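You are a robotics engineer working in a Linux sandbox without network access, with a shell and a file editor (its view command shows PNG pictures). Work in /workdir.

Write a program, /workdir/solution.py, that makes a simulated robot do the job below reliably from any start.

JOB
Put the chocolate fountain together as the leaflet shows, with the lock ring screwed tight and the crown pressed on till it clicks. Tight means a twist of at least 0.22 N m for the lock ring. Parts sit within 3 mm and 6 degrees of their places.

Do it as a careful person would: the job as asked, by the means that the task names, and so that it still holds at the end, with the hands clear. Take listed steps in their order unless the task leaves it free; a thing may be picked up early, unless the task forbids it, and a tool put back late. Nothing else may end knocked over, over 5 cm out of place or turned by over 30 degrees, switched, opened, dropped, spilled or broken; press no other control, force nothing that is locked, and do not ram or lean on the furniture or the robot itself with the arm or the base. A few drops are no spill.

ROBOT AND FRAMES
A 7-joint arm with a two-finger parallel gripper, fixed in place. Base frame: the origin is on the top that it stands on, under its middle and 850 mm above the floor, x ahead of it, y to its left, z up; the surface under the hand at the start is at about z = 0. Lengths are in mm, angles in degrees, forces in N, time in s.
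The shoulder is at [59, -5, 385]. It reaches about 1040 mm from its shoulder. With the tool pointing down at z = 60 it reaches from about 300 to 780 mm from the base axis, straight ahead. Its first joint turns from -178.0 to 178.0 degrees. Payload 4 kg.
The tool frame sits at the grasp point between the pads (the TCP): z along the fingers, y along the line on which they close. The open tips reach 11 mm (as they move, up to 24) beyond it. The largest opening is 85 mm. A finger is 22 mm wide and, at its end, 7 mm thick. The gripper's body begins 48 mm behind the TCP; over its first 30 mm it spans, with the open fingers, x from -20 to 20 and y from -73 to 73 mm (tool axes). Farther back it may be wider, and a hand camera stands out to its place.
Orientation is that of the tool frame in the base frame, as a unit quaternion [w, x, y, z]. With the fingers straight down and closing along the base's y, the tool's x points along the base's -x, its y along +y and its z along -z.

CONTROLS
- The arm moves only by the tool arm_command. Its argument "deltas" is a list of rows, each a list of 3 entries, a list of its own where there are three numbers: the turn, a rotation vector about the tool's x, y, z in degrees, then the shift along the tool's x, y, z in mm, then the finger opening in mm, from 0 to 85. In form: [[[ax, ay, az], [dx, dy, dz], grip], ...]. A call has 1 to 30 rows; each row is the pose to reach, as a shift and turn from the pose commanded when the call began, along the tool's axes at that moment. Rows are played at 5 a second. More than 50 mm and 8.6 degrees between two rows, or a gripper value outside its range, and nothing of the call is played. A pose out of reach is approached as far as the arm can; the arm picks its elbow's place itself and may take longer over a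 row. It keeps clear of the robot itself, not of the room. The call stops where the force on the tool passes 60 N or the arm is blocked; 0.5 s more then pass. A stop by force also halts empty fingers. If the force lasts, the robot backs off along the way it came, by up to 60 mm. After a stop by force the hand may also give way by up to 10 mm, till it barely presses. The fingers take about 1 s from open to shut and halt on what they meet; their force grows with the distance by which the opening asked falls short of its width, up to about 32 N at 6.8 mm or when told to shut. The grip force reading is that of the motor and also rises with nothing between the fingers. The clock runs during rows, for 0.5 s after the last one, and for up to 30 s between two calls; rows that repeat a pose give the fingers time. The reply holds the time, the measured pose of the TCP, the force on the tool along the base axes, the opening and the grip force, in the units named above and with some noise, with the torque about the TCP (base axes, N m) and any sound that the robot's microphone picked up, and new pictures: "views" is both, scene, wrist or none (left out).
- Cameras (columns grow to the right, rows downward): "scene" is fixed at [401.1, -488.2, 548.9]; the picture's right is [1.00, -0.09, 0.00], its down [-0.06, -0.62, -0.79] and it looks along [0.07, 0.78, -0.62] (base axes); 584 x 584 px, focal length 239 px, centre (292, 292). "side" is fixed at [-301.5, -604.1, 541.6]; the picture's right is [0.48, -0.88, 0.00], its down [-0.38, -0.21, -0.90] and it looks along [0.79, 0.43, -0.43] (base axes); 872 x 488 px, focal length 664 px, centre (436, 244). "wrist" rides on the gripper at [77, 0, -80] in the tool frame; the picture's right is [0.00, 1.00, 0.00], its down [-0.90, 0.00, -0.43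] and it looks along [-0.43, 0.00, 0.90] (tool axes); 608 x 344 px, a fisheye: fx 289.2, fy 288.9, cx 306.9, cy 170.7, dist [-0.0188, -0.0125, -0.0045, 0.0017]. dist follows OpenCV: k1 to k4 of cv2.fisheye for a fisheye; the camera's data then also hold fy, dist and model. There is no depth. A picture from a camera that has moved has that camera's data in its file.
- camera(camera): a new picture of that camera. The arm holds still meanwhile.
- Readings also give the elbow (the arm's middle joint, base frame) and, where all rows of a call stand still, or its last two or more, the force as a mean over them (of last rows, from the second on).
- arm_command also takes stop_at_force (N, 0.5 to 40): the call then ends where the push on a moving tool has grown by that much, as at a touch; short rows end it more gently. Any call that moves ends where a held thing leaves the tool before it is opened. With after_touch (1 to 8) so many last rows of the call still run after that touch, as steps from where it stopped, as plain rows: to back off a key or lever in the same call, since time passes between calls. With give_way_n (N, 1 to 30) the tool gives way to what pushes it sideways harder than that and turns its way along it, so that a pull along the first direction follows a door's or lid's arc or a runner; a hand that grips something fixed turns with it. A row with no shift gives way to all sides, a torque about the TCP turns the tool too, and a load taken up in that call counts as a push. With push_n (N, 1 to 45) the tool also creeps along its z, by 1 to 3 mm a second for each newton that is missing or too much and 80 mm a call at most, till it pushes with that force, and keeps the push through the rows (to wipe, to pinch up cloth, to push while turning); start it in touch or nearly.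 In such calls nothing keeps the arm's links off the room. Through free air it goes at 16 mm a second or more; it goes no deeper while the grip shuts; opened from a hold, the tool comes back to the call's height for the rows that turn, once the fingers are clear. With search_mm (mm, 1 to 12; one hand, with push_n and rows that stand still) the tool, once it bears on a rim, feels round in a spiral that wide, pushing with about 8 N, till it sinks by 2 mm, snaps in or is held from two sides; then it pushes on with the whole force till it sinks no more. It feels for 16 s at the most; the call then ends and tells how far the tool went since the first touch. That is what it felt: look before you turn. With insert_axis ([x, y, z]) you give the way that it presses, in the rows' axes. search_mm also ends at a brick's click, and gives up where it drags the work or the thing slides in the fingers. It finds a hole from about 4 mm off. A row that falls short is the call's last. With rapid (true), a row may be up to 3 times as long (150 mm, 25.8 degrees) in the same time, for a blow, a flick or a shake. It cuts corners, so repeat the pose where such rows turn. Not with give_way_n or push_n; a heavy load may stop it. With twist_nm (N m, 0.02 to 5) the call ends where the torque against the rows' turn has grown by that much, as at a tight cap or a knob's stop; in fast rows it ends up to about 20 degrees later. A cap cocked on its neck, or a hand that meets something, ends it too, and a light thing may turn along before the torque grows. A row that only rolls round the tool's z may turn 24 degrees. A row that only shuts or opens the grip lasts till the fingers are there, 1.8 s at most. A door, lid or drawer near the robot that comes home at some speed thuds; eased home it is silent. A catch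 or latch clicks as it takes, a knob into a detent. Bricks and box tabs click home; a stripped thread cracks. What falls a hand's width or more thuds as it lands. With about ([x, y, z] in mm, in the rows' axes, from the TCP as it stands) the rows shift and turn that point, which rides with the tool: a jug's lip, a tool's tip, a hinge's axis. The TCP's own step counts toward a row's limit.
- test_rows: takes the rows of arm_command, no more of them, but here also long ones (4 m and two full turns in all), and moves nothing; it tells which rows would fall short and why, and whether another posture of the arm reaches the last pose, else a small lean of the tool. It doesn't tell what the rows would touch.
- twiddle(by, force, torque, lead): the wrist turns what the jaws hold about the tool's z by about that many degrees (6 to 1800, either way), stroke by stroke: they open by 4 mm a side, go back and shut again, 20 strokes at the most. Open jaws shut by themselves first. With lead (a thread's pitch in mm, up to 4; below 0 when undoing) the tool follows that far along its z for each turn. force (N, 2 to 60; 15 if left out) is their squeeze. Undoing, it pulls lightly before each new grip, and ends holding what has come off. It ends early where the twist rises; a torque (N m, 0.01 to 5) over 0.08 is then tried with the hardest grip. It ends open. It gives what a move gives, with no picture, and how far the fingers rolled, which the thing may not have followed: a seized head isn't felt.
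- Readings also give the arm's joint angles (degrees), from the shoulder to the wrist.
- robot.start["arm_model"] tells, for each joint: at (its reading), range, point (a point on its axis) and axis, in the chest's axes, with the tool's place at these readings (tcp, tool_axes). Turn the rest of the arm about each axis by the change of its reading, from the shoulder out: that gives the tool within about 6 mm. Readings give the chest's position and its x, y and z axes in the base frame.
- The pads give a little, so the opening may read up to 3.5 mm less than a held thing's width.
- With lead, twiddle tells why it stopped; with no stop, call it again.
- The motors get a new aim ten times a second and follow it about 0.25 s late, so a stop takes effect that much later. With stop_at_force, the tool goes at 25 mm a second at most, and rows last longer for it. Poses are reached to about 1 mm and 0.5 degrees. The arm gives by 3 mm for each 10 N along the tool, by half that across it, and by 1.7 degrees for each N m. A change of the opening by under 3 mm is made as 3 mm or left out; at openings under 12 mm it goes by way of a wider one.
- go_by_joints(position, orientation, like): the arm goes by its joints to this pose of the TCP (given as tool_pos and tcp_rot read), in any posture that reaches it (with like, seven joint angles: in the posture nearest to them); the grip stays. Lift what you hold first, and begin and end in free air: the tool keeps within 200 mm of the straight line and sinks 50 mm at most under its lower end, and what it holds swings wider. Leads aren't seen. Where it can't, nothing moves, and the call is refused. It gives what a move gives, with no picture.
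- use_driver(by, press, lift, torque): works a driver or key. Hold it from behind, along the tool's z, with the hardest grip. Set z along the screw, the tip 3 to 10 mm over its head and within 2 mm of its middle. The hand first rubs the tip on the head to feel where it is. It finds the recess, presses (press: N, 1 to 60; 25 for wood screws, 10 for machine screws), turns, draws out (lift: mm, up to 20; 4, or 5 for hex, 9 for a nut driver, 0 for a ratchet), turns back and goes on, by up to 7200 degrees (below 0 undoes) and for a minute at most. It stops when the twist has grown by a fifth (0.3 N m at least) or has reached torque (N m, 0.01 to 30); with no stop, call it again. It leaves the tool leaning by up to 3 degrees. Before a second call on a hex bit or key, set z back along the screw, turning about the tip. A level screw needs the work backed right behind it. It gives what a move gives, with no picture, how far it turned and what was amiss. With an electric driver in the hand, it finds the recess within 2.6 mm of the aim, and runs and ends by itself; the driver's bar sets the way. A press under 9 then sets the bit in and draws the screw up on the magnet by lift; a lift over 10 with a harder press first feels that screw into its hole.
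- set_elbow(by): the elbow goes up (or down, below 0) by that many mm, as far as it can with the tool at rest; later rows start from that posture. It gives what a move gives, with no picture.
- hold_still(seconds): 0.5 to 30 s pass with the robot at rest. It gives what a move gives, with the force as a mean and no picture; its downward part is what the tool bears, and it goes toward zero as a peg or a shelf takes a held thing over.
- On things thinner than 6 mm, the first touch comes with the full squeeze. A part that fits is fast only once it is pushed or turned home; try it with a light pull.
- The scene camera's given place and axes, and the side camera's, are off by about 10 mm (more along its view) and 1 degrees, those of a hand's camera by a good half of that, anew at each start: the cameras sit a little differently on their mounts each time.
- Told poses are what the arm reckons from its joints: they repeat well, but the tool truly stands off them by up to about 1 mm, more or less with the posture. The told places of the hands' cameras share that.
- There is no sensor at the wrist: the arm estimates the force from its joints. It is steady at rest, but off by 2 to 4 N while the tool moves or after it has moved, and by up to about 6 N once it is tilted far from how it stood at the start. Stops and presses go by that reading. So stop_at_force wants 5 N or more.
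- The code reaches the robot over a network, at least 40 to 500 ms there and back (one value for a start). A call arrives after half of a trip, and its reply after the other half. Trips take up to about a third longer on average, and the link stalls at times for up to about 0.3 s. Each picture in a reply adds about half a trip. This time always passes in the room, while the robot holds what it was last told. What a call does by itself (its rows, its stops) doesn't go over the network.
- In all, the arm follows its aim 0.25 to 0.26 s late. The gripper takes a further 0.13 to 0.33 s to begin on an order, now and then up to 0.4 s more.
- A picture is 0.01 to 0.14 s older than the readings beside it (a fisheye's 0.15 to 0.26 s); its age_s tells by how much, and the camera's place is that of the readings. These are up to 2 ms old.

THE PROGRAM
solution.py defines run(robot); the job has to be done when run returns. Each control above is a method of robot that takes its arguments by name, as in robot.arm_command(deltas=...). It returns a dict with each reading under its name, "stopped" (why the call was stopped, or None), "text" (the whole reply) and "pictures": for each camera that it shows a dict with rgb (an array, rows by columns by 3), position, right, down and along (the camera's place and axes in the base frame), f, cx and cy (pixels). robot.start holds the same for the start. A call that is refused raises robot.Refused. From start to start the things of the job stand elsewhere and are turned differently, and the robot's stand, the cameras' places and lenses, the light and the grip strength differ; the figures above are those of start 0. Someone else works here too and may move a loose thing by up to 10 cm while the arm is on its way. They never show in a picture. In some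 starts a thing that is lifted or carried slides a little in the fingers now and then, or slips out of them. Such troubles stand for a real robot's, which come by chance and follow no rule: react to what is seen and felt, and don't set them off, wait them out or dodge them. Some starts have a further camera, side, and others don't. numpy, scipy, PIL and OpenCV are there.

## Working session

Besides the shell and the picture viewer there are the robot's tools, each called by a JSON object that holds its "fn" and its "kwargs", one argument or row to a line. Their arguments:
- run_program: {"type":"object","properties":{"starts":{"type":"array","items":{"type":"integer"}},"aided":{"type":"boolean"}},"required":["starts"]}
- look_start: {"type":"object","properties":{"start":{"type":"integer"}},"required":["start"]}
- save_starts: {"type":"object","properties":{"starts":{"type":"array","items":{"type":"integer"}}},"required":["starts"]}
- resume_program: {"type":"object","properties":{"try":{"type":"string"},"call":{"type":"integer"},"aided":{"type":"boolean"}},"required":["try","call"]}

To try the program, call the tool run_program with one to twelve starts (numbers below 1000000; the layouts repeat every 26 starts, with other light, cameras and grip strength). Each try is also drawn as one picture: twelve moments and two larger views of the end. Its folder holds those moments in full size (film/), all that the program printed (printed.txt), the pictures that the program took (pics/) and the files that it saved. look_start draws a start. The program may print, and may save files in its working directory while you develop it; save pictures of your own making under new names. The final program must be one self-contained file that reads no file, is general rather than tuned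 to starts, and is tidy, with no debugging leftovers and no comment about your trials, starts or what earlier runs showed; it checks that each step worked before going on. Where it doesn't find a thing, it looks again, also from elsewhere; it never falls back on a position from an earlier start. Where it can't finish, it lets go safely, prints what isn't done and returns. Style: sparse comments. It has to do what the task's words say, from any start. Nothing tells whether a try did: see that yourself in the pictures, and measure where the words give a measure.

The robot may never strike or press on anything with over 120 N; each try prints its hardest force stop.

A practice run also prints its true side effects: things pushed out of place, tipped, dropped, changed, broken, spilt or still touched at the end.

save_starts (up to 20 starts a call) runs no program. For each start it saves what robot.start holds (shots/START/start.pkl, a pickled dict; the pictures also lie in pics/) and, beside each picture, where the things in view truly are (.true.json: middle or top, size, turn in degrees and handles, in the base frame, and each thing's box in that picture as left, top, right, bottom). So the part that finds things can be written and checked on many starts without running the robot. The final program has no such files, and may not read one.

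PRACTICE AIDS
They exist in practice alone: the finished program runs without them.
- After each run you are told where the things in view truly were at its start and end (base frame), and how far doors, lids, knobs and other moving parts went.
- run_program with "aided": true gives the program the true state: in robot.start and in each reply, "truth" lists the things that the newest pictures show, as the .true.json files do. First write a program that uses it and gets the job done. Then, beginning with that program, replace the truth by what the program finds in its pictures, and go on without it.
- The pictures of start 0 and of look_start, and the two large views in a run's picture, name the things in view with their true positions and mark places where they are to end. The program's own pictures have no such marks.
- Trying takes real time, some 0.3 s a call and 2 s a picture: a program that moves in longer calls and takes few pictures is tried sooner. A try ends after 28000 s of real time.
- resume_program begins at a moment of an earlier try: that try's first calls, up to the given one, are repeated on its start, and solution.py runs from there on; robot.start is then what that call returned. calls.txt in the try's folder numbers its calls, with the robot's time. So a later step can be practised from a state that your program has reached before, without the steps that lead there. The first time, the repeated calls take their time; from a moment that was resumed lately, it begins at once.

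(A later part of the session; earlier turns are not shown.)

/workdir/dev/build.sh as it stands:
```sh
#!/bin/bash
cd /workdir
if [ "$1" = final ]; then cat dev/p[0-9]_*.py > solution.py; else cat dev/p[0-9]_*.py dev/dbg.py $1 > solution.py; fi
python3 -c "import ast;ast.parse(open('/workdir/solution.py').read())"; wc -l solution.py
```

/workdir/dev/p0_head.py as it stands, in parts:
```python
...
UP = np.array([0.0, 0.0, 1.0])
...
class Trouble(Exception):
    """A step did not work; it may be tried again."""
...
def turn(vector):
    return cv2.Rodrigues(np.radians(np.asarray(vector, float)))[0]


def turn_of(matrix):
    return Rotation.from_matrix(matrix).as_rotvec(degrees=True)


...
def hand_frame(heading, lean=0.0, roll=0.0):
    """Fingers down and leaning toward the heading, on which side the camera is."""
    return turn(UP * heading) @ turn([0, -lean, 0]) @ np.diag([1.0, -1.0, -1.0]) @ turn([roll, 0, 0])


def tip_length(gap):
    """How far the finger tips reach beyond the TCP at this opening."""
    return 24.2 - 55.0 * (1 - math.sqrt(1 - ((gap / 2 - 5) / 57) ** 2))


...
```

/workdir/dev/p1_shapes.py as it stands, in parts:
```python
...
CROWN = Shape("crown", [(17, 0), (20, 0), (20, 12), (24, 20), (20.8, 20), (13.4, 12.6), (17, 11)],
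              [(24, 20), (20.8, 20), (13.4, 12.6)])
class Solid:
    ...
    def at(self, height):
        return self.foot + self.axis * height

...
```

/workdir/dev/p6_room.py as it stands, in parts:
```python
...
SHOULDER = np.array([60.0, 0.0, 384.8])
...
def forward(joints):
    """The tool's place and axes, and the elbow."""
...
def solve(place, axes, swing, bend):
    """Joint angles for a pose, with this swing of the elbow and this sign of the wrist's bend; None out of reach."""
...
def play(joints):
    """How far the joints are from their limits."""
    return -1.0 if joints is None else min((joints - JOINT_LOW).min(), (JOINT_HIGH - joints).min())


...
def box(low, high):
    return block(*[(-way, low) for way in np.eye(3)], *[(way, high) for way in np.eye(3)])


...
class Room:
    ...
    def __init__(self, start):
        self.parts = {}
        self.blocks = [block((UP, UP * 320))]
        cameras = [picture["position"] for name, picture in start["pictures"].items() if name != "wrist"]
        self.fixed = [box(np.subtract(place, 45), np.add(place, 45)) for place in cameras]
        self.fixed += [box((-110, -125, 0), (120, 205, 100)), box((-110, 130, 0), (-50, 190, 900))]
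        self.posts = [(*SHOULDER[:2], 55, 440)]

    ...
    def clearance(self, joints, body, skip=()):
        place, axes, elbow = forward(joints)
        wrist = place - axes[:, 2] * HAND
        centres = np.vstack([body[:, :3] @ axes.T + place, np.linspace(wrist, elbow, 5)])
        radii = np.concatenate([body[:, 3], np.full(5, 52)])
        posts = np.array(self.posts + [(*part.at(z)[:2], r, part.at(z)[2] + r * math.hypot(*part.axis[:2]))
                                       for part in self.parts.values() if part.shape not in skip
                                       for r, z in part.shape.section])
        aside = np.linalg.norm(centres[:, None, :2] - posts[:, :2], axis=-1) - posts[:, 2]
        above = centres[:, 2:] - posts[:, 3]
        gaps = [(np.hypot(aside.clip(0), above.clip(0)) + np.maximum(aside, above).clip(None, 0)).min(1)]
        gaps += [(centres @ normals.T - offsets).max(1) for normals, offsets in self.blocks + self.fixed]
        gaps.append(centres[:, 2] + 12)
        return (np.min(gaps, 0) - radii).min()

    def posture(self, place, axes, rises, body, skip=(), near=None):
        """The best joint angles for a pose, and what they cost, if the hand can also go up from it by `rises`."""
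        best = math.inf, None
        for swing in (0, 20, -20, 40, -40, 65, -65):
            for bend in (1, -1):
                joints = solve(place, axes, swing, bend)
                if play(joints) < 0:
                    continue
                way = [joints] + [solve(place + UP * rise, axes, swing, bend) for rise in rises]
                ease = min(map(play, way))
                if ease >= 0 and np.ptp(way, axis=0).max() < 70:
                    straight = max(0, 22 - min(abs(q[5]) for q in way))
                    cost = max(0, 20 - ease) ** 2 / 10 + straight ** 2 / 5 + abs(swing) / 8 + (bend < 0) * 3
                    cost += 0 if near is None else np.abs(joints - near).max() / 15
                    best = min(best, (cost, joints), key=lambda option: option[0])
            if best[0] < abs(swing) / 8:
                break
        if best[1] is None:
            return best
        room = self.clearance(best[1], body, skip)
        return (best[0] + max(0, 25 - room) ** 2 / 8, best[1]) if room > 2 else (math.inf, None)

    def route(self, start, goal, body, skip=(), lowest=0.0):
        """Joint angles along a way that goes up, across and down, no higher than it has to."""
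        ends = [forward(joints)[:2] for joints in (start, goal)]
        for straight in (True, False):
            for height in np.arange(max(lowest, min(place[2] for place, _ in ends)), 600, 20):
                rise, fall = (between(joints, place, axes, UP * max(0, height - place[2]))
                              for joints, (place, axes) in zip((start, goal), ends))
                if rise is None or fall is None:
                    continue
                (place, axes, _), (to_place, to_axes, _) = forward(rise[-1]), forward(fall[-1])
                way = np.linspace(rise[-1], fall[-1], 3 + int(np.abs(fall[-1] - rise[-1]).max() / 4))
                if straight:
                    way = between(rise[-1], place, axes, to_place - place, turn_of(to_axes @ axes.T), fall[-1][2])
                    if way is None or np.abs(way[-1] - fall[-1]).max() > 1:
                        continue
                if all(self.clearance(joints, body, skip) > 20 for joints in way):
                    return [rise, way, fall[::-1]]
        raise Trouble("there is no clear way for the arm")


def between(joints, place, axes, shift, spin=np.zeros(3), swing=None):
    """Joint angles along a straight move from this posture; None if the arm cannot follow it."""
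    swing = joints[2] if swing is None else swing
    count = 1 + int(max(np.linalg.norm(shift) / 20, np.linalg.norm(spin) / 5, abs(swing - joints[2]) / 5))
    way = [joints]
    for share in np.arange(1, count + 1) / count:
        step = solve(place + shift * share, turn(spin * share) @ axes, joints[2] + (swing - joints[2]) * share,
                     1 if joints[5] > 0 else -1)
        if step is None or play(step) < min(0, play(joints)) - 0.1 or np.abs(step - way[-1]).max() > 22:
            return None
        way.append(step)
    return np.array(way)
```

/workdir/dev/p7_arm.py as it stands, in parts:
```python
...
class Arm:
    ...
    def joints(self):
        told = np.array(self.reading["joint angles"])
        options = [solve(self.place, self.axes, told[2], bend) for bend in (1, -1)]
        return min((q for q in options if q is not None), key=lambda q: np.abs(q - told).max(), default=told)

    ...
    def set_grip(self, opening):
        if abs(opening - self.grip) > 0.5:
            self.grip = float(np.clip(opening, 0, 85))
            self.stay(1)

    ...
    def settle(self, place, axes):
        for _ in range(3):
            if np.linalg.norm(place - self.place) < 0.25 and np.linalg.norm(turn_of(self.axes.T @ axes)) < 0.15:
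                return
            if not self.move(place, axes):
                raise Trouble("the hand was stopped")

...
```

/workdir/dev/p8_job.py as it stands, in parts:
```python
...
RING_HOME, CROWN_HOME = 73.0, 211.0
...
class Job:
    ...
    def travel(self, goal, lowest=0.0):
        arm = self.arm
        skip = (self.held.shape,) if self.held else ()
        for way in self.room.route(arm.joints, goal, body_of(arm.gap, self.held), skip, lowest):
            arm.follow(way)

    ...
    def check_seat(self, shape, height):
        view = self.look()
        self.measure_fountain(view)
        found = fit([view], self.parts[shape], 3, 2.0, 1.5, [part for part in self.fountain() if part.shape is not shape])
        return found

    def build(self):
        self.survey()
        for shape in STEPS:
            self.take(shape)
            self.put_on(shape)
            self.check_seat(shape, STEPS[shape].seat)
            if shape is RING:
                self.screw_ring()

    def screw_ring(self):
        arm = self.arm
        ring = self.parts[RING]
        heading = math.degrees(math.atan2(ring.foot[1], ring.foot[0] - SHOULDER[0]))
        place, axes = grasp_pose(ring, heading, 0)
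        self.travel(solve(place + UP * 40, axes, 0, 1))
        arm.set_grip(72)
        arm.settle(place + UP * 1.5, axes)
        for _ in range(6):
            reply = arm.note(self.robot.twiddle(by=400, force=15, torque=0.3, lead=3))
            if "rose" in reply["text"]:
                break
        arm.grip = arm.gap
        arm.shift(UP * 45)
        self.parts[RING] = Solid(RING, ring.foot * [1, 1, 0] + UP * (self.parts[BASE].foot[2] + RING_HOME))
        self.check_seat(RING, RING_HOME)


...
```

```bash
cd /workdir; python3 - <<'E'
s=open('/workdir/dev/p6_room.py').read()
a=s.index('    def route(')
s=s[:a]+'''    def route(self, start, goal, body, skip=(), lowest=0.0):
        """Joint angles along a way that goes up, across and down, no higher than it has to."""
        ends = [(joints, *forward(joints)[:2]) for joints in (start, goal)]
        heights = np.arange(max(lowest, min(place[2] for _, place, _ in ends)), 480, 20)
        lifts = [[straight(joints, place + UP * max(0, height - place[2]), axes) for joints, place, axes in ends]
                 for height in heights]
        for margin, arch in ((20, None), (20, 0), (20, 12), (20, 25), (8, None), (8, 0), (8, 20), (8, 40)):
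            for rise, fall in lifts:
                if arch is None:
                    way = straight(rise[-1], *forward(fall[-1])[:2], fall[-1][2])
                    if np.abs(way[-1] - fall[-1]).max() > 1:
                        continue
                else:
                    way = np.linspace(rise[-1], fall[-1], 9 + int(np.abs(fall[-1] - rise[-1]).max() / 4))
                    way[:, 1] -= arch * np.sin(np.linspace(0, np.pi, len(way)))
                if all(self.clearance(joints, body, skip) > margin for joints in way):
                    return [rise, way, fall[::-1]]
        raise Trouble("there is no clear way for the arm")


def straight(joints, to_place, to_axes, swing=None):
    """Joint angles along a straight move from this posture, as far as the arm can follow it."""
    place, axes, _ = forward(joints)
    shift, spin, sway = to_place - place, turn_of(to_axes @ axes.T), 0 if swing is None else swing - joints[2]
    count = 1 + int(max(np.linalg.norm(shift) / 20, np.linalg.norm(spin) / 5, abs(sway) / 5))
    way = [joints]
    for share in np.arange(1, count + 1) / count:
        step = solve(place + shift * share, turn(spin * share) @ axes, joints[2] + sway * share, np.sign(joints[5]))
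        if step is None or play(step) < min(0, play(joints)) - 0.1 or np.abs(step - way[-1]).max() > 22:
            break
        way.append(step)
    return np.array(way)
'''
s=s.replace("box(np.subtract(place, 45), np.add(place, 45))","box(np.subtract(place, 20), np.add(place, 20))")
s=s.replace('''                    straight = max(0, 22 - min(abs(q[5]) for q in way))
                    cost = max(0, 20 - ease) ** 2 / 10 + straight ** 2 / 5 + abs(swing) / 8 + (bend < 0) * 3
''','''                    stretched = max(0, 22 - min(abs(q[5]) for q in way))
                    cost = max(0, 20 - ease) ** 2 / 10 + stretched ** 2 / 5 + abs(swing) / 8 + (bend < 0) * 3
                    cost += (joints[4] ** 2 + joints[6] ** 2) / 5000
''')
s=s.replace("gaps.append(centres[:, 2] + 12)","gaps.append(centres[:, 2] + 20 * (radii == 0))")
open('/workdir/dev/p6_room.py','w').write(s)
E
python3 /tmp/t.py | grep -v -E "auger|column" | head -48 | cut -c1-150
```

```text
start 0
  basin        (30, 0, -1) [-51  42   0 116  -3  30  83] room 35 seat 2 [-41  46   0  89  -7  52  55] carry z 136 tilt 0 go z 390
  lock ring    (15, 0, 0) [ -9  49   0 100   0  30  24] room 20 seat 1 [-29  40   0 109   0  31   4] carry z 156 tilt 0 go z 200
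  large tier   (255, 45, 0) [   2   69    0   65   46   70 -132] room 42 seat 6 [  -8   47    0   78   29   91 -146] carry z 256 tilt 0 go z 372
  medium tier  (285, 45, 0) [ -7  77   0  43  54  54 -99] room 31 seat 8 [  -5   44    0   85   33   84 -143] carry z 256 tilt 0 go z 271
  small tier   (90, 45, 0) [-15  76   0  48 -45  76 124] room 22 seat 7 [-49  49   0  75 -27  93 147] carry z 376 tilt 0 go z 269
  crown        (345, 12, 0) [-15  68   0  52   0  48  -1] room 32 seat 4 [-28  19   0 115   3  34  -9] carry z 256 tilt 0 go z 420
   12.015491247177124
start 2
  basin        (45, 0, 1) [14 68  0 49  9 59 27] room 35 seat 3 [16 46  0 90 12 44  0] carry z 115 tilt 0 go z 390
  lock ring    (150, 0, 0) [-18  46 -20 117  38  24 118] room 13 seat 4 [ 2 51  0 81  0 48 88] carry z 156 tilt 0 go z 200
  large tier   (75, 45, 0) [-23  54   0 125  99 -45  -2] room 28 seat 6 [-16  30   0 115  94 -34 -53] carry z 256 tilt 0 go z 372
  medium tier  (270, 45, 0) [  72   57   20  113   10   50 -154] room 45 seat 7 [  24   53    0   66   41   85 -126] carry z 255 tilt 0 go z 300
  small tier   (210, 45, 0) [   9   60   20  102   10   58 -151] room 41 seat 6 [  24   53    0   66   41   85 -127] carry z 256 tilt 0 go z 269
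  crown        (210, 12, 0) [  16   45   20  121  -18   27 -133] room 32 seat 5 [  9  39   0  79  14  60 -85] carry z 256 tilt 0 go z 268
   6.821660041809082
start 3
  basin        (330, 0, -1) [  5  68   0  48  -8  59 -31] room 36 seat 3 [  2  46   0  88 -12  44  -4] carry z 136 tilt 0 go z 390
  lock ring    (75, 25, 0) [-14  52   0 103 -48  35 131] room 21 seat 4 [  3  50   0  91 -41  38 104] carry z 136 tilt 0 go z 200
  large tier   (330, 45, 0) [ 59  54   0 121 -94 -45   7] room 48 seat 6 [ 31  30   0 116 -84 -28  52] carry z 256 tilt 0 go z 373
  medium tier  (315, 45, 0) [  78   54    0  121 -126  -48    5] room 45 seat 8 [  36   34    0  108 -105  -40   58] carry z 256 tilt 0 go z 272
  small tier   (255, 45, 0) [  39   60   20  101   21   53 -146] room 43 seat 5 [  38   49    0   74   45   75 -123] carry z 257 tilt 0 go z 269
  crown        (255, 25, 0) [  51   48   20  124    2   29 -142] room 32 seat 5 [ 29  38   0  86  30  53 -92] carry z 256 tilt 0 go z 268
   6.7844908237457275
start 5
  basin        (30, 0, -1) [-69  42 -20 124  28  27  57] room 34 seat 3 [-43  43   0  96  -7  48  58] carry z 135 tilt 0 go z 390
  lock ring    (315, 0, 0) [ -3  57   0  80   0  44 -42] room 31 seat 3 [-31  37   0 117   0  26 -14] carry z 155 tilt 0 go z 200
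  large tier   (240, 45, 0) [  -4   68    0   66   41   74 -138] room 25 seat 8 [  -6   41    0   91   31   84 -147] carry z 255 tilt 0 go z 373
  medium tier  (30, 45, 0) [-34  69   0  64 -64  45 112] room 46 seat 8 [-58  39   0  96 -34  79 146] carry z 257 tilt 0 go z 420
  small tier   (75, 35, 0) [-30  65   0  66 -38  64 127] room 44 seat 7 [-53  35   0  96 -28  74 142] carry z 257 tilt 0 go z 270
  crown        (255, 25, 0) [  21   50   20  113   16   29 -127] room 16 seat 5 [ -12   18    0  123   40   39 -105] carry z 256 tilt 0 go z 300
   7.87169075012207
start 7
  basin        (15, 0, -1) [-57  43   0 116  -5  30  77] room 36 seat 2 [-44  44   0  93  -9  48  45] carry z 136 tilt 0 go z 390
  lock ring    (225, 25, 0) [  19   52   20  109    1   40 -139] room 18 seat 6 [ -15   47    0   98   28   51 -141] carry z 136 tilt 0 go z 200
  large tier   (255, 45, 0) [   0   69    0   64   47   70 -131] room 42 seat 6 [  -9   47    0   78   29   91 -145] carry z 257 tilt 0 go z 373
  medium tier  (45, 45, 0) [-31  73   0  55 -56  55 111] room 46 seat 7 [-56  41   0  92 -38  78 140] carry z 257 tilt 0 go z 272
  small tier   (60, 45, 0) [-20  72   0  58 -56  57 115] room 27 seat 7 [-53  46   0  81 -31  88 144] carry z 256 tilt 0 go z 270
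  crown        (345, 0, 0) [  1  63   0  64   0  54 -16] room 22 seat 3 [-30  26   0 102   0  52  -5] carry z 276 tilt 0 go z 269
   7.645613670349121
start 9
  basin        (15, 0, -1) [-59  43   0 115  -5  30  78] room 31 seat 2 [-37  46   0  90  -7  51  56] carry z 135 tilt 0 go z 390
  lock ring    (240, 25, 0) [  -1   62    0   74   25   60 -135] room 22 seat 6 [ -11   48    0   97   24   54 -146] carry z 135 tilt 0 go z 200
  large tier   (240, 45, 0) [  -3   75    0   49   40   82 -132] room 30 seat 7 [  -4   46    0   81   29   89 -146] carry z 256 tilt 0 go z 371
  medium tier  (45, 45, 0) [-37  74   0  52 -54  60 113] room 44 seat 7 [-48  45   0  83 -31  87 145] carry z 255 tilt 0 go z 300
  small tier   (60, 45, 0) [-20  69   0  66 -59  54 120] room 34 seat 7 [-50  44   0  87 -33  83 144] carry z 256 tilt 0 go z 268
  crown        (345, 12, 0) [-9 66  0 56  2 46 -7] room 32 seat 4 [-24  18   0 116   4  34 -15] carry z 256 tilt 0 go z 267
   8.18519926071167
```

```bash
cd /workdir; python3 - <<'E'
s=open('/workdir/dev/p8_job.py').read()
s=s.replace('''                self.screw_ring()

''','''                self.screw_ring()
        self.press_crown()

    def press_crown(self):
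        arm, crown = self.arm, self.parts[CROWN]
        axes = hand_frame(math.degrees(math.atan2(crown.foot[1], crown.foot[0] - SHOULDER[0])))
        place = crown.at(CROWN.height + tip_length(38))
        self.travel(solve(place + UP * 25, axes, 0, 1))
        arm.set_grip(38)
        arm.settle(place + UP * 5, axes)
        arm.shift(-UP * 9, step=1, stop_at_force=6)
        for _ in range(9):
            arm.shift(-UP * 1.5)
            if arm.reading["contact_force"][2] > 45:
                break
        arm.shift(UP * 50)
        self.check_seat(CROWN, CROWN_HOME)

''')
open('/workdir/dev/p8_job.py','w').write(s)
E
dev/build.sh
```

```text
1205 solution.py
```

{"fn": "run_program", "kwargs": {
  "starts": [0,2],
  "aided": true
}}

```text
start 0: the program ran to its end; ended at 477 s after 228 calls; force stops 0; side effects: cf column is still touched; picture: runs/020_start0/film.png
truly, at the start (base frame, mm): fountain base middle [436.0, -216.0, 48.0], turned -3.0 degrees; fountain basin middle [244.0, -194.0, 18.0], turned 3.0 degrees; fountain auger middle [100.0, -263.0, 78.0], turned 0.0 degrees; fountain column middle [100.0, -173.0, 80.0], turned 0.0 degrees; large fountain tier middle [623.0, -203.0, 18.0], turned 5.0 degrees; medium fountain tier middle [796.0, -299.0, 16.0], turned 49.0 degrees; small fountain tier middle [712.0, 51.0, 14.0], turned 169.0 degrees; lock ring middle [533.0, -74.0, 8.0], turned -160.0 degrees; fountain crown middle [767.0, -184.0, 12.0], turned -83.0 degrees; fountain leaflet middle [392.0, 107.0, 133.0], turned 0.0 degrees
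truly, at the end (base frame, mm): fountain base middle [436.0, -215.0, 48.0], turned -5.0 degrees; fountain basin middle [437.0, -212.0, 88.0], turned -21.0 degrees; fountain auger middle [436.0, -212.0, 148.0], turned 119.0 degrees; fountain column middle [434.0, -214.0, 297.0], turned 94.0 degrees; large fountain tier middle [623.0, -203.0, 18.0], turned 5.0 degrees; medium fountain tier middle [796.0, -299.0, 16.0], turned 49.0 degrees; small fountain tier middle [712.0, 51.0, 14.0], turned 169.0 degrees; lock ring middle [436.0, -211.0, 80.0], turned 151.0 degrees; fountain crown middle [767.0, -184.0, 12.0], turned -83.0 degrees; fountain leaflet middle [392.0, 107.0, 133.0], turned 0.0 degrees

start 2: the program ran to its end; ended at 339 s after 147 calls; force stops 0; side effects: none; picture: runs/020_start2/film.png
truly, at the start (base frame, mm): fountain base middle [618.0, 23.0, 48.0], turned -177.0 degrees; fountain basin middle [805.0, 69.0, 18.0], turned -178.0 degrees; fountain auger middle [950.0, 113.0, 78.0], turned 180.0 degrees; fountain column middle [759.0, -97.0, 72.0], turned 1.0 degrees; large fountain tier middle [438.0, 83.0, 18.0], turned 180.0 degrees; medium fountain tier middle [277.0, 118.0, 17.0], turned 27.0 degrees; small fountain tier middle [327.0, -148.0, 14.0], turned -73.0 degrees; lock ring middle [454.0, -28.0, 9.0], turned -94.0 degrees; fountain crown middle [376.0, -24.0, 12.0], turned 88.0 degrees
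truly, at the end (base frame, mm): fountain base middle [617.0, 24.0, 48.0], turned 180.0 degrees; fountain basin middle [617.0, 20.0, 88.0], turned 159.0 degrees; fountain auger middle [950.0, 113.0, 78.0], turned 180.0 degrees; fountain column middle [759.0, -97.0, 72.0], turned 1.0 degrees; large fountain tier middle [438.0, 83.0, 18.0], turned 180.0 degrees; medium fountain tier middle [277.0, 118.0, 17.0], turned 27.0 degrees; small fountain tier middle [327.0, -148.0, 14.0], turned -73.0 degrees; lock ring middle [617.0, 20.0, 80.0], turned -168.0 degrees; fountain crown middle [376.0, -24.0, 12.0], turned 88.0 degrees
```

```bash
cd /workdir; grep -v "go_by" runs/020_start0/printed.txt | tail -n +26 | cut -c1-260 | head -130
```

```text
     fit v[14] basin foot [ 243.  -193.5    0.1] tilt [0.2 0. ] moved [-0.4 -0.8  0.2] sup 0.69 n 259
   #58 arm_c 11 {'stop_at_force': 8} t119.5 p[288.5, -272.1, 40.8] F[0.1, -0.5, 2.7] gap 30.0 q3 -0.2 
   #59 arm_c 1 {'views': 'wrist'} t120.2 p[288.6, -272.2, 41.2] F[0.0, -0.4, 2.5] gap 30.0 q3 -0.2 
     fit v[15] basin foot [ 243.1 -193.5    0.3] tilt [0.2 0. ] moved [ 0.1 -0.   0.2] sup 0.67 n 262
     fit v[14, 15] basin foot [ 243.1 -193.5    0.3] tilt [ 0.1 -0. ] moved [ 0.2 -0.   0.2] sup 0.68 n 522
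   #60 arm_c 1  t121.2 p[288.6, -272.2, 41.2] F[-0.2, -0.4, 2.4] gap 30.0 q3 -0.1 
   #61 arm_c 1  t122.0 p[287.5, -270.9, 41.0] F[0.1, -0.1, 1.5] gap 30.0 q3 0.2 
   #62 arm_c 1  t122.8 p[288.8, -272.3, 41.1] F[-0.6, 0.3, 0.7] gap 30.0 q3 0.3 
   #63 arm_c 1  t124.4 p[288.9, -272.1, 41.0] F[0.4, -0.5, 0.8] gap 4.3 q3 0.1 
   #64 arm_c 2  t125.4 p[289.0, -271.8, 40.9] F[0.3, -0.7, 0.6] gap 4.3 q3 0.1 
   #65 arm_c 4  t126.8 p[288.7, -271.9, 53.0] F[-0.1, -1.2, -3.9] gap 4.3 q3 0.0 
   #66 arm_c 3  t128.0 p[289.2, -272.4, 81.8] F[0.5, 0.7, -4.2] gap 4.3 q3 0.2 
> put_on basin
   #71 arm_c 1 {'views': 'wrist'} t134.2 p[451.6, -301.1, 147.2] F[0.2, 0.7, -0.4] gap 4.3 q3 0.6 
     truth [('fountain basin', [440.0, -212.0, 124.0], 0, [106.0, 143.0])]
     fit v[16] basin foot [ 439.5 -212.1  106.5] tilt [ 0.2 -0. ] moved [ 4.3 -0.1  0. ] sup 0.73 n 236
     together v16 base [ 435.6 -211.8   -0.4] moved [ 0.1 -0.2 -0.1] sup 0.60
   #72 arm_c 1  t135.1 p[448.3, -300.6, 147.6] F[1.2, -0.3, -1.9] gap 4.3 q3 0.5 
   #73 arm_c 1  t135.9 p[447.2, -300.8, 148.0] F[1.0, -0.3, -2.3] gap 4.3 q3 0.5 
   #74 arm_c 1  t136.7 p[447.4, -301.1, 147.1] F[0.5, -0.8, -1.9] gap 4.3 q3 0.7 
   #75 arm_c 1 {'views': 'wrist'} t137.5 p[447.5, -301.1, 147.0] F[0.3, -0.8, -1.9] gap 4.3 q3 0.7 
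     truth [('fountain basin', [436.0, -212.0, 124.0], 0, [105.0, 142.0])]
     fit v[17] basin foot [ 435.3 -212.4  105.8] tilt [0.1 0.4] moved [-0.1 -0.1  0. ] sup 0.74 n 236
     together v17 base [ 435.5 -211.8   -0.5] moved [-0.1  0.1 -0.1] sup 0.54
   #76 arm_c 1  t138.4 p[447.5, -300.7, 147.3] F[0.5, -0.2, -1.5] gap 4.3 q3 0.3 
   #77 arm_c 1  t139.2 p[448.3, -300.4, 147.3] F[0.2, -1.0, -1.7] gap 4.3 q3 0.4 
   #78 arm_c 1  t140.0 p[447.1, -300.9, 146.6] F[1.0, -1.2, -1.1] gap 4.3 q3 0.3 
> lower basin
   #79 arm_c 2 {'stop_at_force': 7} t141.0 p[448.1, -301.0, 140.0] F[0.4, 0.0, 0.2] gap 4.3 q3 0.4 
   #80 arm_c 1  t141.8 p[447.3, -300.6, 139.4] F[0.4, 0.7, -0.3] gap 4.3 q3 0.5 
   #81 arm_c 1  t142.6 p[447.4, -300.5, 139.6] F[0.2, -0.6, -0.2] gap 4.3 q3 0.4 
   #82 arm_c 1  t143.4 p[447.7, -301.3, 138.7] F[-0.5, -0.1, -0.9] gap 4.3 q3 0.5 
   #83 arm_c 7 {'stop_at_force': 6} t145.4 p[447.7, -301.3, 130.9] F[-0.7, 0.6, -1.2] gap 4.3 q3 0.5 
   #84 arm_c 9 {'stop_at_force': 6} t147.8 p[447.9, -300.7, 113.5] F[0.8, -0.7, 0.0] gap 4.3 q3 0.3 
   #85 arm_c 7 {'stop_at_force': 6} t149.8 p[447.6, -300.9, 110.7] F[0.1, 0.6, -0.6] gap 4.3 q3 0.3 stopped in row 7: the force on the tool changed by as much as was asked; the commanded pose now lies on the row's line, as far along as the tool got
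   lower = (True, np.float64(0.7))
   #86 arm_c 1  t151.0 p[447.7, -301.0, 110.7] F[0.5, 0.2, 1.4] gap 30.0 q3 0.3 
   #87 arm_c 2  t152.0 p[447.8, -300.8, 158.5] F[-0.7, -0.5, -0.9] gap 30.0 q3 0.4 
   #88 arm_c 1 {'views': 'wrist'} t152.8 p[447.9, -300.8, 157.9] F[0.0, -0.3, -1.0] gap 30.0 q3 0.4 
     together v18 base [ 435.8 -211.9    0.1] moved [ 0.2 -0.1  0.6] sup 0.68
     fit v[18] basin foot [ 435.7 -211.9   70. ] tilt [ 0.2 -0. ] moved [-0.1  0.1 -0.1] sup 0.68 n 228
> take lock ring
> plan_grasp 
   plan_grasp = ((15, 0, 0), array([ -8.8,  49.3,   0. , 100.4,   0. ,  30.3,  23.8]))
   #93 arm_c 1  t161.2 p[532.0, -73.3, 77.8] F[0.6, 0.7, 2.2] gap 84.5 q3 0.0 
   #94 arm_c 1 {'views': 'wrist'} t162.0 p[532.0, -73.3, 77.8] F[0.9, 0.6, 2.1] gap 84.5 q3 0.0 
     fit v[19] lock ring foot [531.9 -74.5   0.8] tilt [-0.4  0.5] moved [ 0.  -1.5  0.4] sup 0.61 n 286
   #95 arm_c 11 {'stop_at_force': 8} t164.9 p[532.2, -74.0, 23.7] F[-1.1, -0.2, 1.3] gap 84.5 q3 0.5 
   #96 arm_c 1 {'views': 'wrist'} t165.7 p[532.0, -73.9, 23.7] F[-1.1, -0.2, 1.3] gap 84.5 q3 0.5 
     fit v[20] lock ring foot [531.9 -74.5   0.9] tilt [-0.4  0.5] moved [0.  0.  0.1] sup 0.59 n 356
     fit v[19, 20] lock ring foot [532.3 -74.5   1.3] tilt [-1.8  1.3] moved [0.4 0.  0.5] sup 0.65 n 645
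   #97 arm_c 1  t166.6 p[530.7, -74.0, 23.5] F[0.4, 0.0, 0.4] gap 84.5 q3 1.0 
   #98 arm_c 1  t167.4 p[532.0, -73.8, 23.8] F[-0.2, -0.5, 0.2] gap 84.5 q3 0.9 
   #99 arm_c 1  t168.2 p[531.7, -74.3, 23.8] F[-1.4, -0.2, 0.1] gap 84.5 q3 1.6 
   #100 arm_c 1  t169.8 p[531.4, -74.4, 23.7] F[-1.2, -0.5, 0.4] gap 57.6 q3 1.6 
   #101 arm_c 2  t170.8 p[531.3, -74.4, 23.7] F[-1.5, -0.3, 0.8] gap 57.6 q3 1.5 
   #102 arm_c 4  t172.2 p[531.2, -74.0, 36.0] F[-0.1, 0.2, -1.6] gap 57.6 q3 1.5 
   #103 arm_c 3  t173.4 p[531.6, -74.3, 64.5] F[-0.1, -0.4, -1.5] gap 57.6 q3 1.5 
> put_on lock ring
   #108 arm_c 1 {'views': 'wrist'} t179.5 p[435.2, -212.4, 128.2] F[0.0, 0.8, 1.2] gap 57.6 q3 1.1 
     truth [('lock ring', [436.0, -213.0, 113.0], 0, [106.0, 120.0])]
     fit v[21] lock ring foot [ 434.9 -212.3  106. ] tilt [ 0.7 -0.1] moved [-0.8 -0.1  0.3] sup 0.65 n 300
     together v21 base [ 436.  -211.8    0.3] moved [0.2 0.2 0.3] sup 0.75
   #109 arm_c 1  t180.4 p[436.3, -211.3, 129.1] F[-0.4, 0.9, 0.2] gap 57.6 q3 0.8 
   #110 arm_c 1  t181.2 p[436.0, -212.4, 128.0] F[0.2, 0.5, 0.0] gap 57.6 q3 0.6 
   #111 arm_c 1  t182.0 p[435.9, -211.7, 128.7] F[-0.5, 0.3, -0.4] gap 57.6 q3 0.9 
> lower lock ring
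   #112 arm_c 2 {'stop_at_force': 7} t183.0 p[436.1, -212.2, 122.0] F[0.1, 0.2, 2.2] gap 57.6 q3 0.6 
   #113 arm_c 1  t183.8 p[435.8, -211.4, 121.4] F[0.0, -0.9, 0.6] gap 57.6 q3 0.9 
   #114 arm_c 1  t184.6 p[435.9, -211.5, 121.5] F[0.1, -0.7, 1.1] gap 57.6 q3 0.8 
   #115 arm_c 1  t185.4 p[436.1, -212.5, 122.5] F[0.7, 1.1, -0.4] gap 57.6 q3 0.6 
   #116 arm_c 8 {'stop_at_force': 6} t187.6 p[435.6, -211.4, 113.4] F[-1.1, 0.6, 1.7] gap 57.6 q3 0.6 
   #117 arm_c 3 {'stop_at_force': 6} t188.8 p[435.9, -211.4, 107.3] F[-3.6, 1.3, 2.0] gap 57.6 q3 0.6 
   #118 arm_c 6 {'stop_at_force': 6} t190.8 p[435.5, -211.3, 104.4] F[-0.8, -0.2, 1.7] gap 57.6 q3 0.6 stopped in row 6: the force on the tool changed by as much as was asked; the commanded pose now lies on the row's line, as far along as the tool got
   lower = (True, np.float64(-0.1))
   #119 arm_c 1  t192.2 p[436.4, -211.5, 104.5] F[-1.1, 0.0, 0.8] gap 84.7 q3 0.6 
   #120 arm_c 2  t193.2 p[435.6, -211.4, 138.6] F[0.5, 0.6, -0.8] gap 84.7 q3 0.7 
   #121 arm_c 1 {'views': 'wrist'} t194.0 p[435.8, -211.6, 138.2] F[0.5, 0.5, -0.5] gap 84.7 q3 0.7 
     together v22 base [ 436.1 -211.8    0.6] moved [0.1 0.  0.2] sup 0.74
     fit v[22] lock ring foot [ 436.  -211.7   82.7] tilt [ 0.2 -0. ] moved [-0.1  0.1  0.1] sup 0.72 n 282
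> screw_ring 
   #123 arm_c 1  t196.4 p[435.7, -212.0, 145.2] F[-0.7, 0.2, -2.6] gap 72.7 q3 -0.2 
   #124 arm_c 2  t197.4 p[436.1, -211.6, 106.5] F[0.0, 0.6, 2.0] gap 72.7 q3 -0.1 
   #125 arm_c 1  t198.2 p[436.2, -211.5, 106.7] F[0.2, 0.3, 1.2] gap 72.7 q3 0.2 
   #126 arm_c 1  t199.0 p[436.3, -211.4, 106.7] F[-0.9, 0.2, 0.7] gap 72.7 q3 0.4 
   #127 twidd 0 {'by': 400, 'force': 15, 'torque': 0.3, 'lead': 3} t233.1 p[436.3, -211.6, 103.8] F[-0.6, 0.1, 1.1] gap 70.8 q3 12.8 fingers rolled: 400.0 | strokes: 4
   #128 twidd 0 {'by': 400, 'force': 15, 'torque': 0.3, 'lead': 3} t267.6 p[436.3, -211.7, 100.9] F[0.3, 0.6, 0.3] gap 70.8 q3 24.2 fingers rolled: 400.0 | strokes: 4
   #129 twidd 0 {'by': 400, 'force': 15, 'torque': 0.3, 'lead': 3} t297.8 p[436.7, -211.4, 99.2] F[-1.1, -0.9, 0.9] gap 70.3 q3 37.9 fingers rolled: 272.0 | strokes: 4 | stopped: the twist at the wrist rose to the torque asked for
   #130 arm_c 2  t298.8 p[436.7, -211.8, 144.7] F[-0.2, -0.4, -0.9] gap 70.3 q3 42.5 
   #131 arm_c 1 {'views': 'wrist'} t299.6 p[436.5, -211.9, 143.8] F[0.0, -0.8, -0.7] gap 70.3 q3 42.5 
     together v23 base [ 435.7 -211.3   -0.2] moved [-0.4  0.5 -0.7] sup 0.64
     fit v[23] lock ring foot [ 435.6 -211.1   72.8] tilt [ 0. -0.] moved [-0.1  0.2 -0.1] sup 0.71 n 225
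> take auger
> plan_grasp 
   plan_grasp = ((135, 15, 0), array([ -57.4,   23.5,   20. ,  123.7,   -0. ,   46.9, -148.2]))
   #136 arm_c 1  t308.6 p[102.0, -264.0, 213.6] F[1.2, -0.6, 1.7] gap 36.5 q3 23.3 
   #137 arm_c 1 {'views': 'wrist'} t309.4 p[102.1, -264.0, 213.6] F[1.2, -0.6, 1.8] gap 36.5 q3 23.3 
     fit v[24] auger foot [ 100.1 -264.1    7.9] tilt [-0.   0.4] moved [ 0.2 -2.  -0.1] sup 0.68 n 181
   #138 arm_c 12 {'stop_at_force': 8} t312.5 p[102.6, -265.9, 158.4] F[-0.8, 0.0, 2.1] gap 36.5 q3 21.4 
   #139 arm_c 1 {'views': 'wrist'} t313.3 p[102.5, -265.7, 158.5] F[-0.8, 0.0, 2.3] gap 36.5 q3 21.4 
     fit v[25] auger foot [ 100.8 -264.5    7.8] tilt [-0.   0.4] moved [ 0.7 -0.4 -0. ] sup 0.64 n 255
     fit v[24, 25] auger foot [ 100.9 -264.5    7.2] tilt [-0.3  0.6] moved [ 0.8 -0.4 -0.7] sup 0.67 n 431
   #140 arm_c 1  t314.2 p[102.7, -264.9, 158.3] F[0.2, 0.0, 0.1] gap 36.5 q3 21.0 
   #141 arm_c 1  t315.0 p[102.6, -265.2, 157.2] F[-0.2, -0.3, 0.8] gap 36.5 q3 21.4 
   #142 arm_c 1  t315.8 p[102.8, -266.7, 158.4] F[-0.1, -0.5, 0.0] gap 36.5 q3 21.3 
   #143 arm_c 1  t317.4 p[103.0, -266.5, 158.5] F[-0.3, -0.8, 0.1] gap 10.8 q3 21.3 
   #144 arm_c 2  t318.4 p[103.0, -266.5, 158.5] F[-0.2, -0.7, 0.3] gap 10.8 q3 21.3 
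   #145 arm_c 4  t319.8 p[102.6, -265.8, 170.6] F[0.3, -0.3, -0.6] gap 10.8 q3 22.2 
   #146 arm_c 4  t321.2 p[102.3, -266.0, 215.7] F[1.3, 0.1, -1.5] gap 10.8 q3 23.2 
> put_on auger
   #152 arm_c 1 {'views': 'wrist'} t330.3 p[437.0, -207.2, 259.3] F[1.7, -0.5, 1.3] gap 10.8 q3 -0.3 
     truth [('fountain auger', [435.0, -212.0, 179.0], 1, [109.0, 249.0])]
     fit v[26] auger foot [ 434.3 -211.6  107.2] tilt [0.7 0.8] moved [-0.9 -0.7 -0.7] sup 0.87 n 178
     together v26 base [ 436.  -211.6    0.3] moved [ 0.3 -0.4  0.4] sup 0.68
   #153 arm_c 1  t331.2 p[437.2, -208.8, 260.2] F[0.9, -0.4, -0.1] gap 10.8 q3 -0.7 
   #154 arm_c 1  t332.0 p[437.0, -210.0, 260.3] F[0.4, 0.1, -0.2] gap 10.8 q3 -0.6 
   #155 arm_c 1  t332.8 p[436.1, -208.7, 260.0] F[0.8, -0.8, -0.6] gap 10.8 q3 -0.6 
> lower auger
   #156 arm_c 2 {'stop_at_force': 7} t333.8 p[437.0, -210.5, 254.2] F[-0.6, -0.6, 1.1] gap 10.8 q3 -0.7 
   #157 arm_c 1  t334.6 p[437.3, -208.9, 252.3] F[0.1, -1.0, 1.2] gap 10.8 q3 -0.3 
   #158 arm_c 1  t335.6 p[436.8, -209.1, 252.3] F[-0.1, -0.8, -0.2] gap 10.8 q3 -0.3 
   #159 arm_c 1  t336.4 p[436.8, -209.0, 252.0] F[0.6, -0.5, 0.3] gap 10.8 q3 -0.3 
   #160 arm_c 7 {'stop_at_force': 6} t338.4 p[436.9, -209.4, 244.6] F[0.3, -0.3, 0.9] gap 10.8 q3 -0.1 
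   #161 arm_c 6 {'stop_at_force': 6} t340.2 p[436.9, -209.0, 233.5] F[-0.2, -0.9, 1.6] gap 10.8 q3 0.3 
   #162 arm_c 7 {'stop_at_force': 6} t342.2 p[437.4, -209.0, 228.5] F[-1.5, 1.4, 4.6] gap 10.8 q3 0.5 
   lower = (True, np.float64(-1.9))
   #163 arm_c 1  t343.6 p[437.3, -209.3, 227.5] F[-0.9, 0.3, 1.5] gap 36.7 q3 0.2 
   #164 arm_c 2  t344.6 p[436.7, -209.3, 268.1] F[-0.7, -0.5, -0.8] gap 36.7 q3 -0.2 
   #165 arm_c 1 {'views': 'wrist'} t345.4 p[436.8, -209.2, 267.4] F[-0.7, -0.6, -1.0] gap 36.7 q3 -0.2 
     together v27 base [ 435.6 -211.2    0.4] moved [-0.4  0.5  0.1] sup 0.68
```

```bash
cd /workdir; grep -v "go_by" runs/020_start2/printed.txt | tail -n 45 | cut -c1-220
```

```text
   #123 arm_c 1  t207.5 p[617.5, 19.8, 145.1] F[0.3, 0.6, 0.1] gap 72.4 q3 0.6 
   #124 arm_c 2  t208.5 p[617.7, 19.7, 107.1] F[0.0, 0.8, 0.8] gap 72.4 q3 0.6 
   #125 arm_c 1  t209.3 p[617.2, 19.6, 106.9] F[0.1, 0.2, -0.9] gap 72.4 q3 0.3 
   #126 arm_c 1  t210.1 p[617.5, 20.4, 106.5] F[0.3, -0.3, -0.1] gap 72.4 q3 0.7 
   #127 twidd 0 {'by': 400, 'force': 15, 'torque': 0.3, 'lead': 3} t244.3 p[617.8, 19.1, 104.0] F[-0.1, 0.1, -0.1] gap 71.3 q3 9.8 fingers rolled: 400.0 | strokes: 4
   #128 twidd 0 {'by': 400, 'force': 15, 'torque': 0.3, 'lead': 3} t279.7 p[618.1, 19.1, 101.5] F[-1.2, 1.0, 0.3] gap 71.3 q3 19.4 fingers rolled: 400.0 | strokes: 4
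   #129 twidd 0 {'by': 400, 'force': 15, 'torque': 0.3, 'lead': 3} t311.9 p[616.8, 19.5, 100.0] F[-0.5, -0.3, 0.2] gap 71.3 q3 30.1 fingers rolled: 251.0 | strokes: 4 | stopped: the twist at the wrist rose to the torque 
   #130 arm_c 2  t312.9 p[617.0, 19.1, 145.2] F[-0.1, 0.9, -1.8] gap 71.3 q3 32.0 
   #131 arm_c 1 {'views': 'wrist'} t313.6 p[617.1, 19.3, 144.9] F[0.0, 0.9, -1.2] gap 71.3 q3 31.9 
     together v22 base [616.8  20.3  -0.2] moved [-0.4  0.5 -0.7] sup 0.64
     fit v[22] lock ring foot [616.9  20.   73.2] tilt [-0.1 -0.1] moved [ 0.  -0.3  0.4] sup 0.74 n 213
> take auger
> plan_grasp 
   plan_grasp = ((15, 42, 0), array([  4.9,  67.4,   0. ,  41.9, -13.7,  29.9,  19.5]))
   #137 arm_c 1  t326.5 p[942.9, 111.4, 212.7] F[0.4, -0.5, -0.9] gap 36.4 q3 -0.4 
   #138 arm_c 1 {'views': 'wrist'} t327.3 p[942.9, 111.4, 212.7] F[0.4, -0.5, -1.1] gap 36.4 q3 -0.4 
     fit v[23] auger foot [948.1 119.5   7.7] tilt [-0. -0.] moved [-3.1  5.5  0. ] sup 0.23 n 16
> search auger
   #139 arm_c 1  t328.9 p[942.9, 111.3, 212.7] F[0.5, -0.5, -0.7] gap 84.8 q3 -0.4 
   #143 arm_c 1 {'views': 'wrist'} t334.9 p[679.9, -31.0, 360.3] F[1.5, -1.3, 0.0] gap 84.8 q3 0.1 
   #145 arm_c 1 {'views': 'wrist'} t337.1 p[674.9, 78.7, 359.9] F[1.2, -2.0, -1.2] gap 84.8 q3 -0.1 
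   #147 arm_c 1 {'views': 'wrist'} t339.4 p[651.2, 186.0, 360.8] F[1.9, -1.5, -0.5] gap 84.8 q3 -1.2 
     identify ['auger foot [950.  113.6   7.7] tilt [-0. -0.]']
!! TROUBLE the auger has been moved
Traceback (most recent call last):
  File "solution.py", line 1200, in run
    try: _run0(_Spy(robot))
         ~~~~~^^^^^^^^^^^^^
  File "solution.py", line 1130, in run
    Job(robot).build()
    ~~~~~~~~~~~~~~~~^^
  File "solution.py", line 1089, in build
    self.take(shape)
    ~~~~~~~~~^^^^^^^
  File "solution.py", line 1157, in g
    out = f(self, *a, **k)
  File "solution.py", line 968, in take
    raise Trouble(f"the {shape.name} has been moved")
<run_path>.Trouble: the auger has been moved

cpu 20 views 27



                                                                                                                                                                                                                            
```

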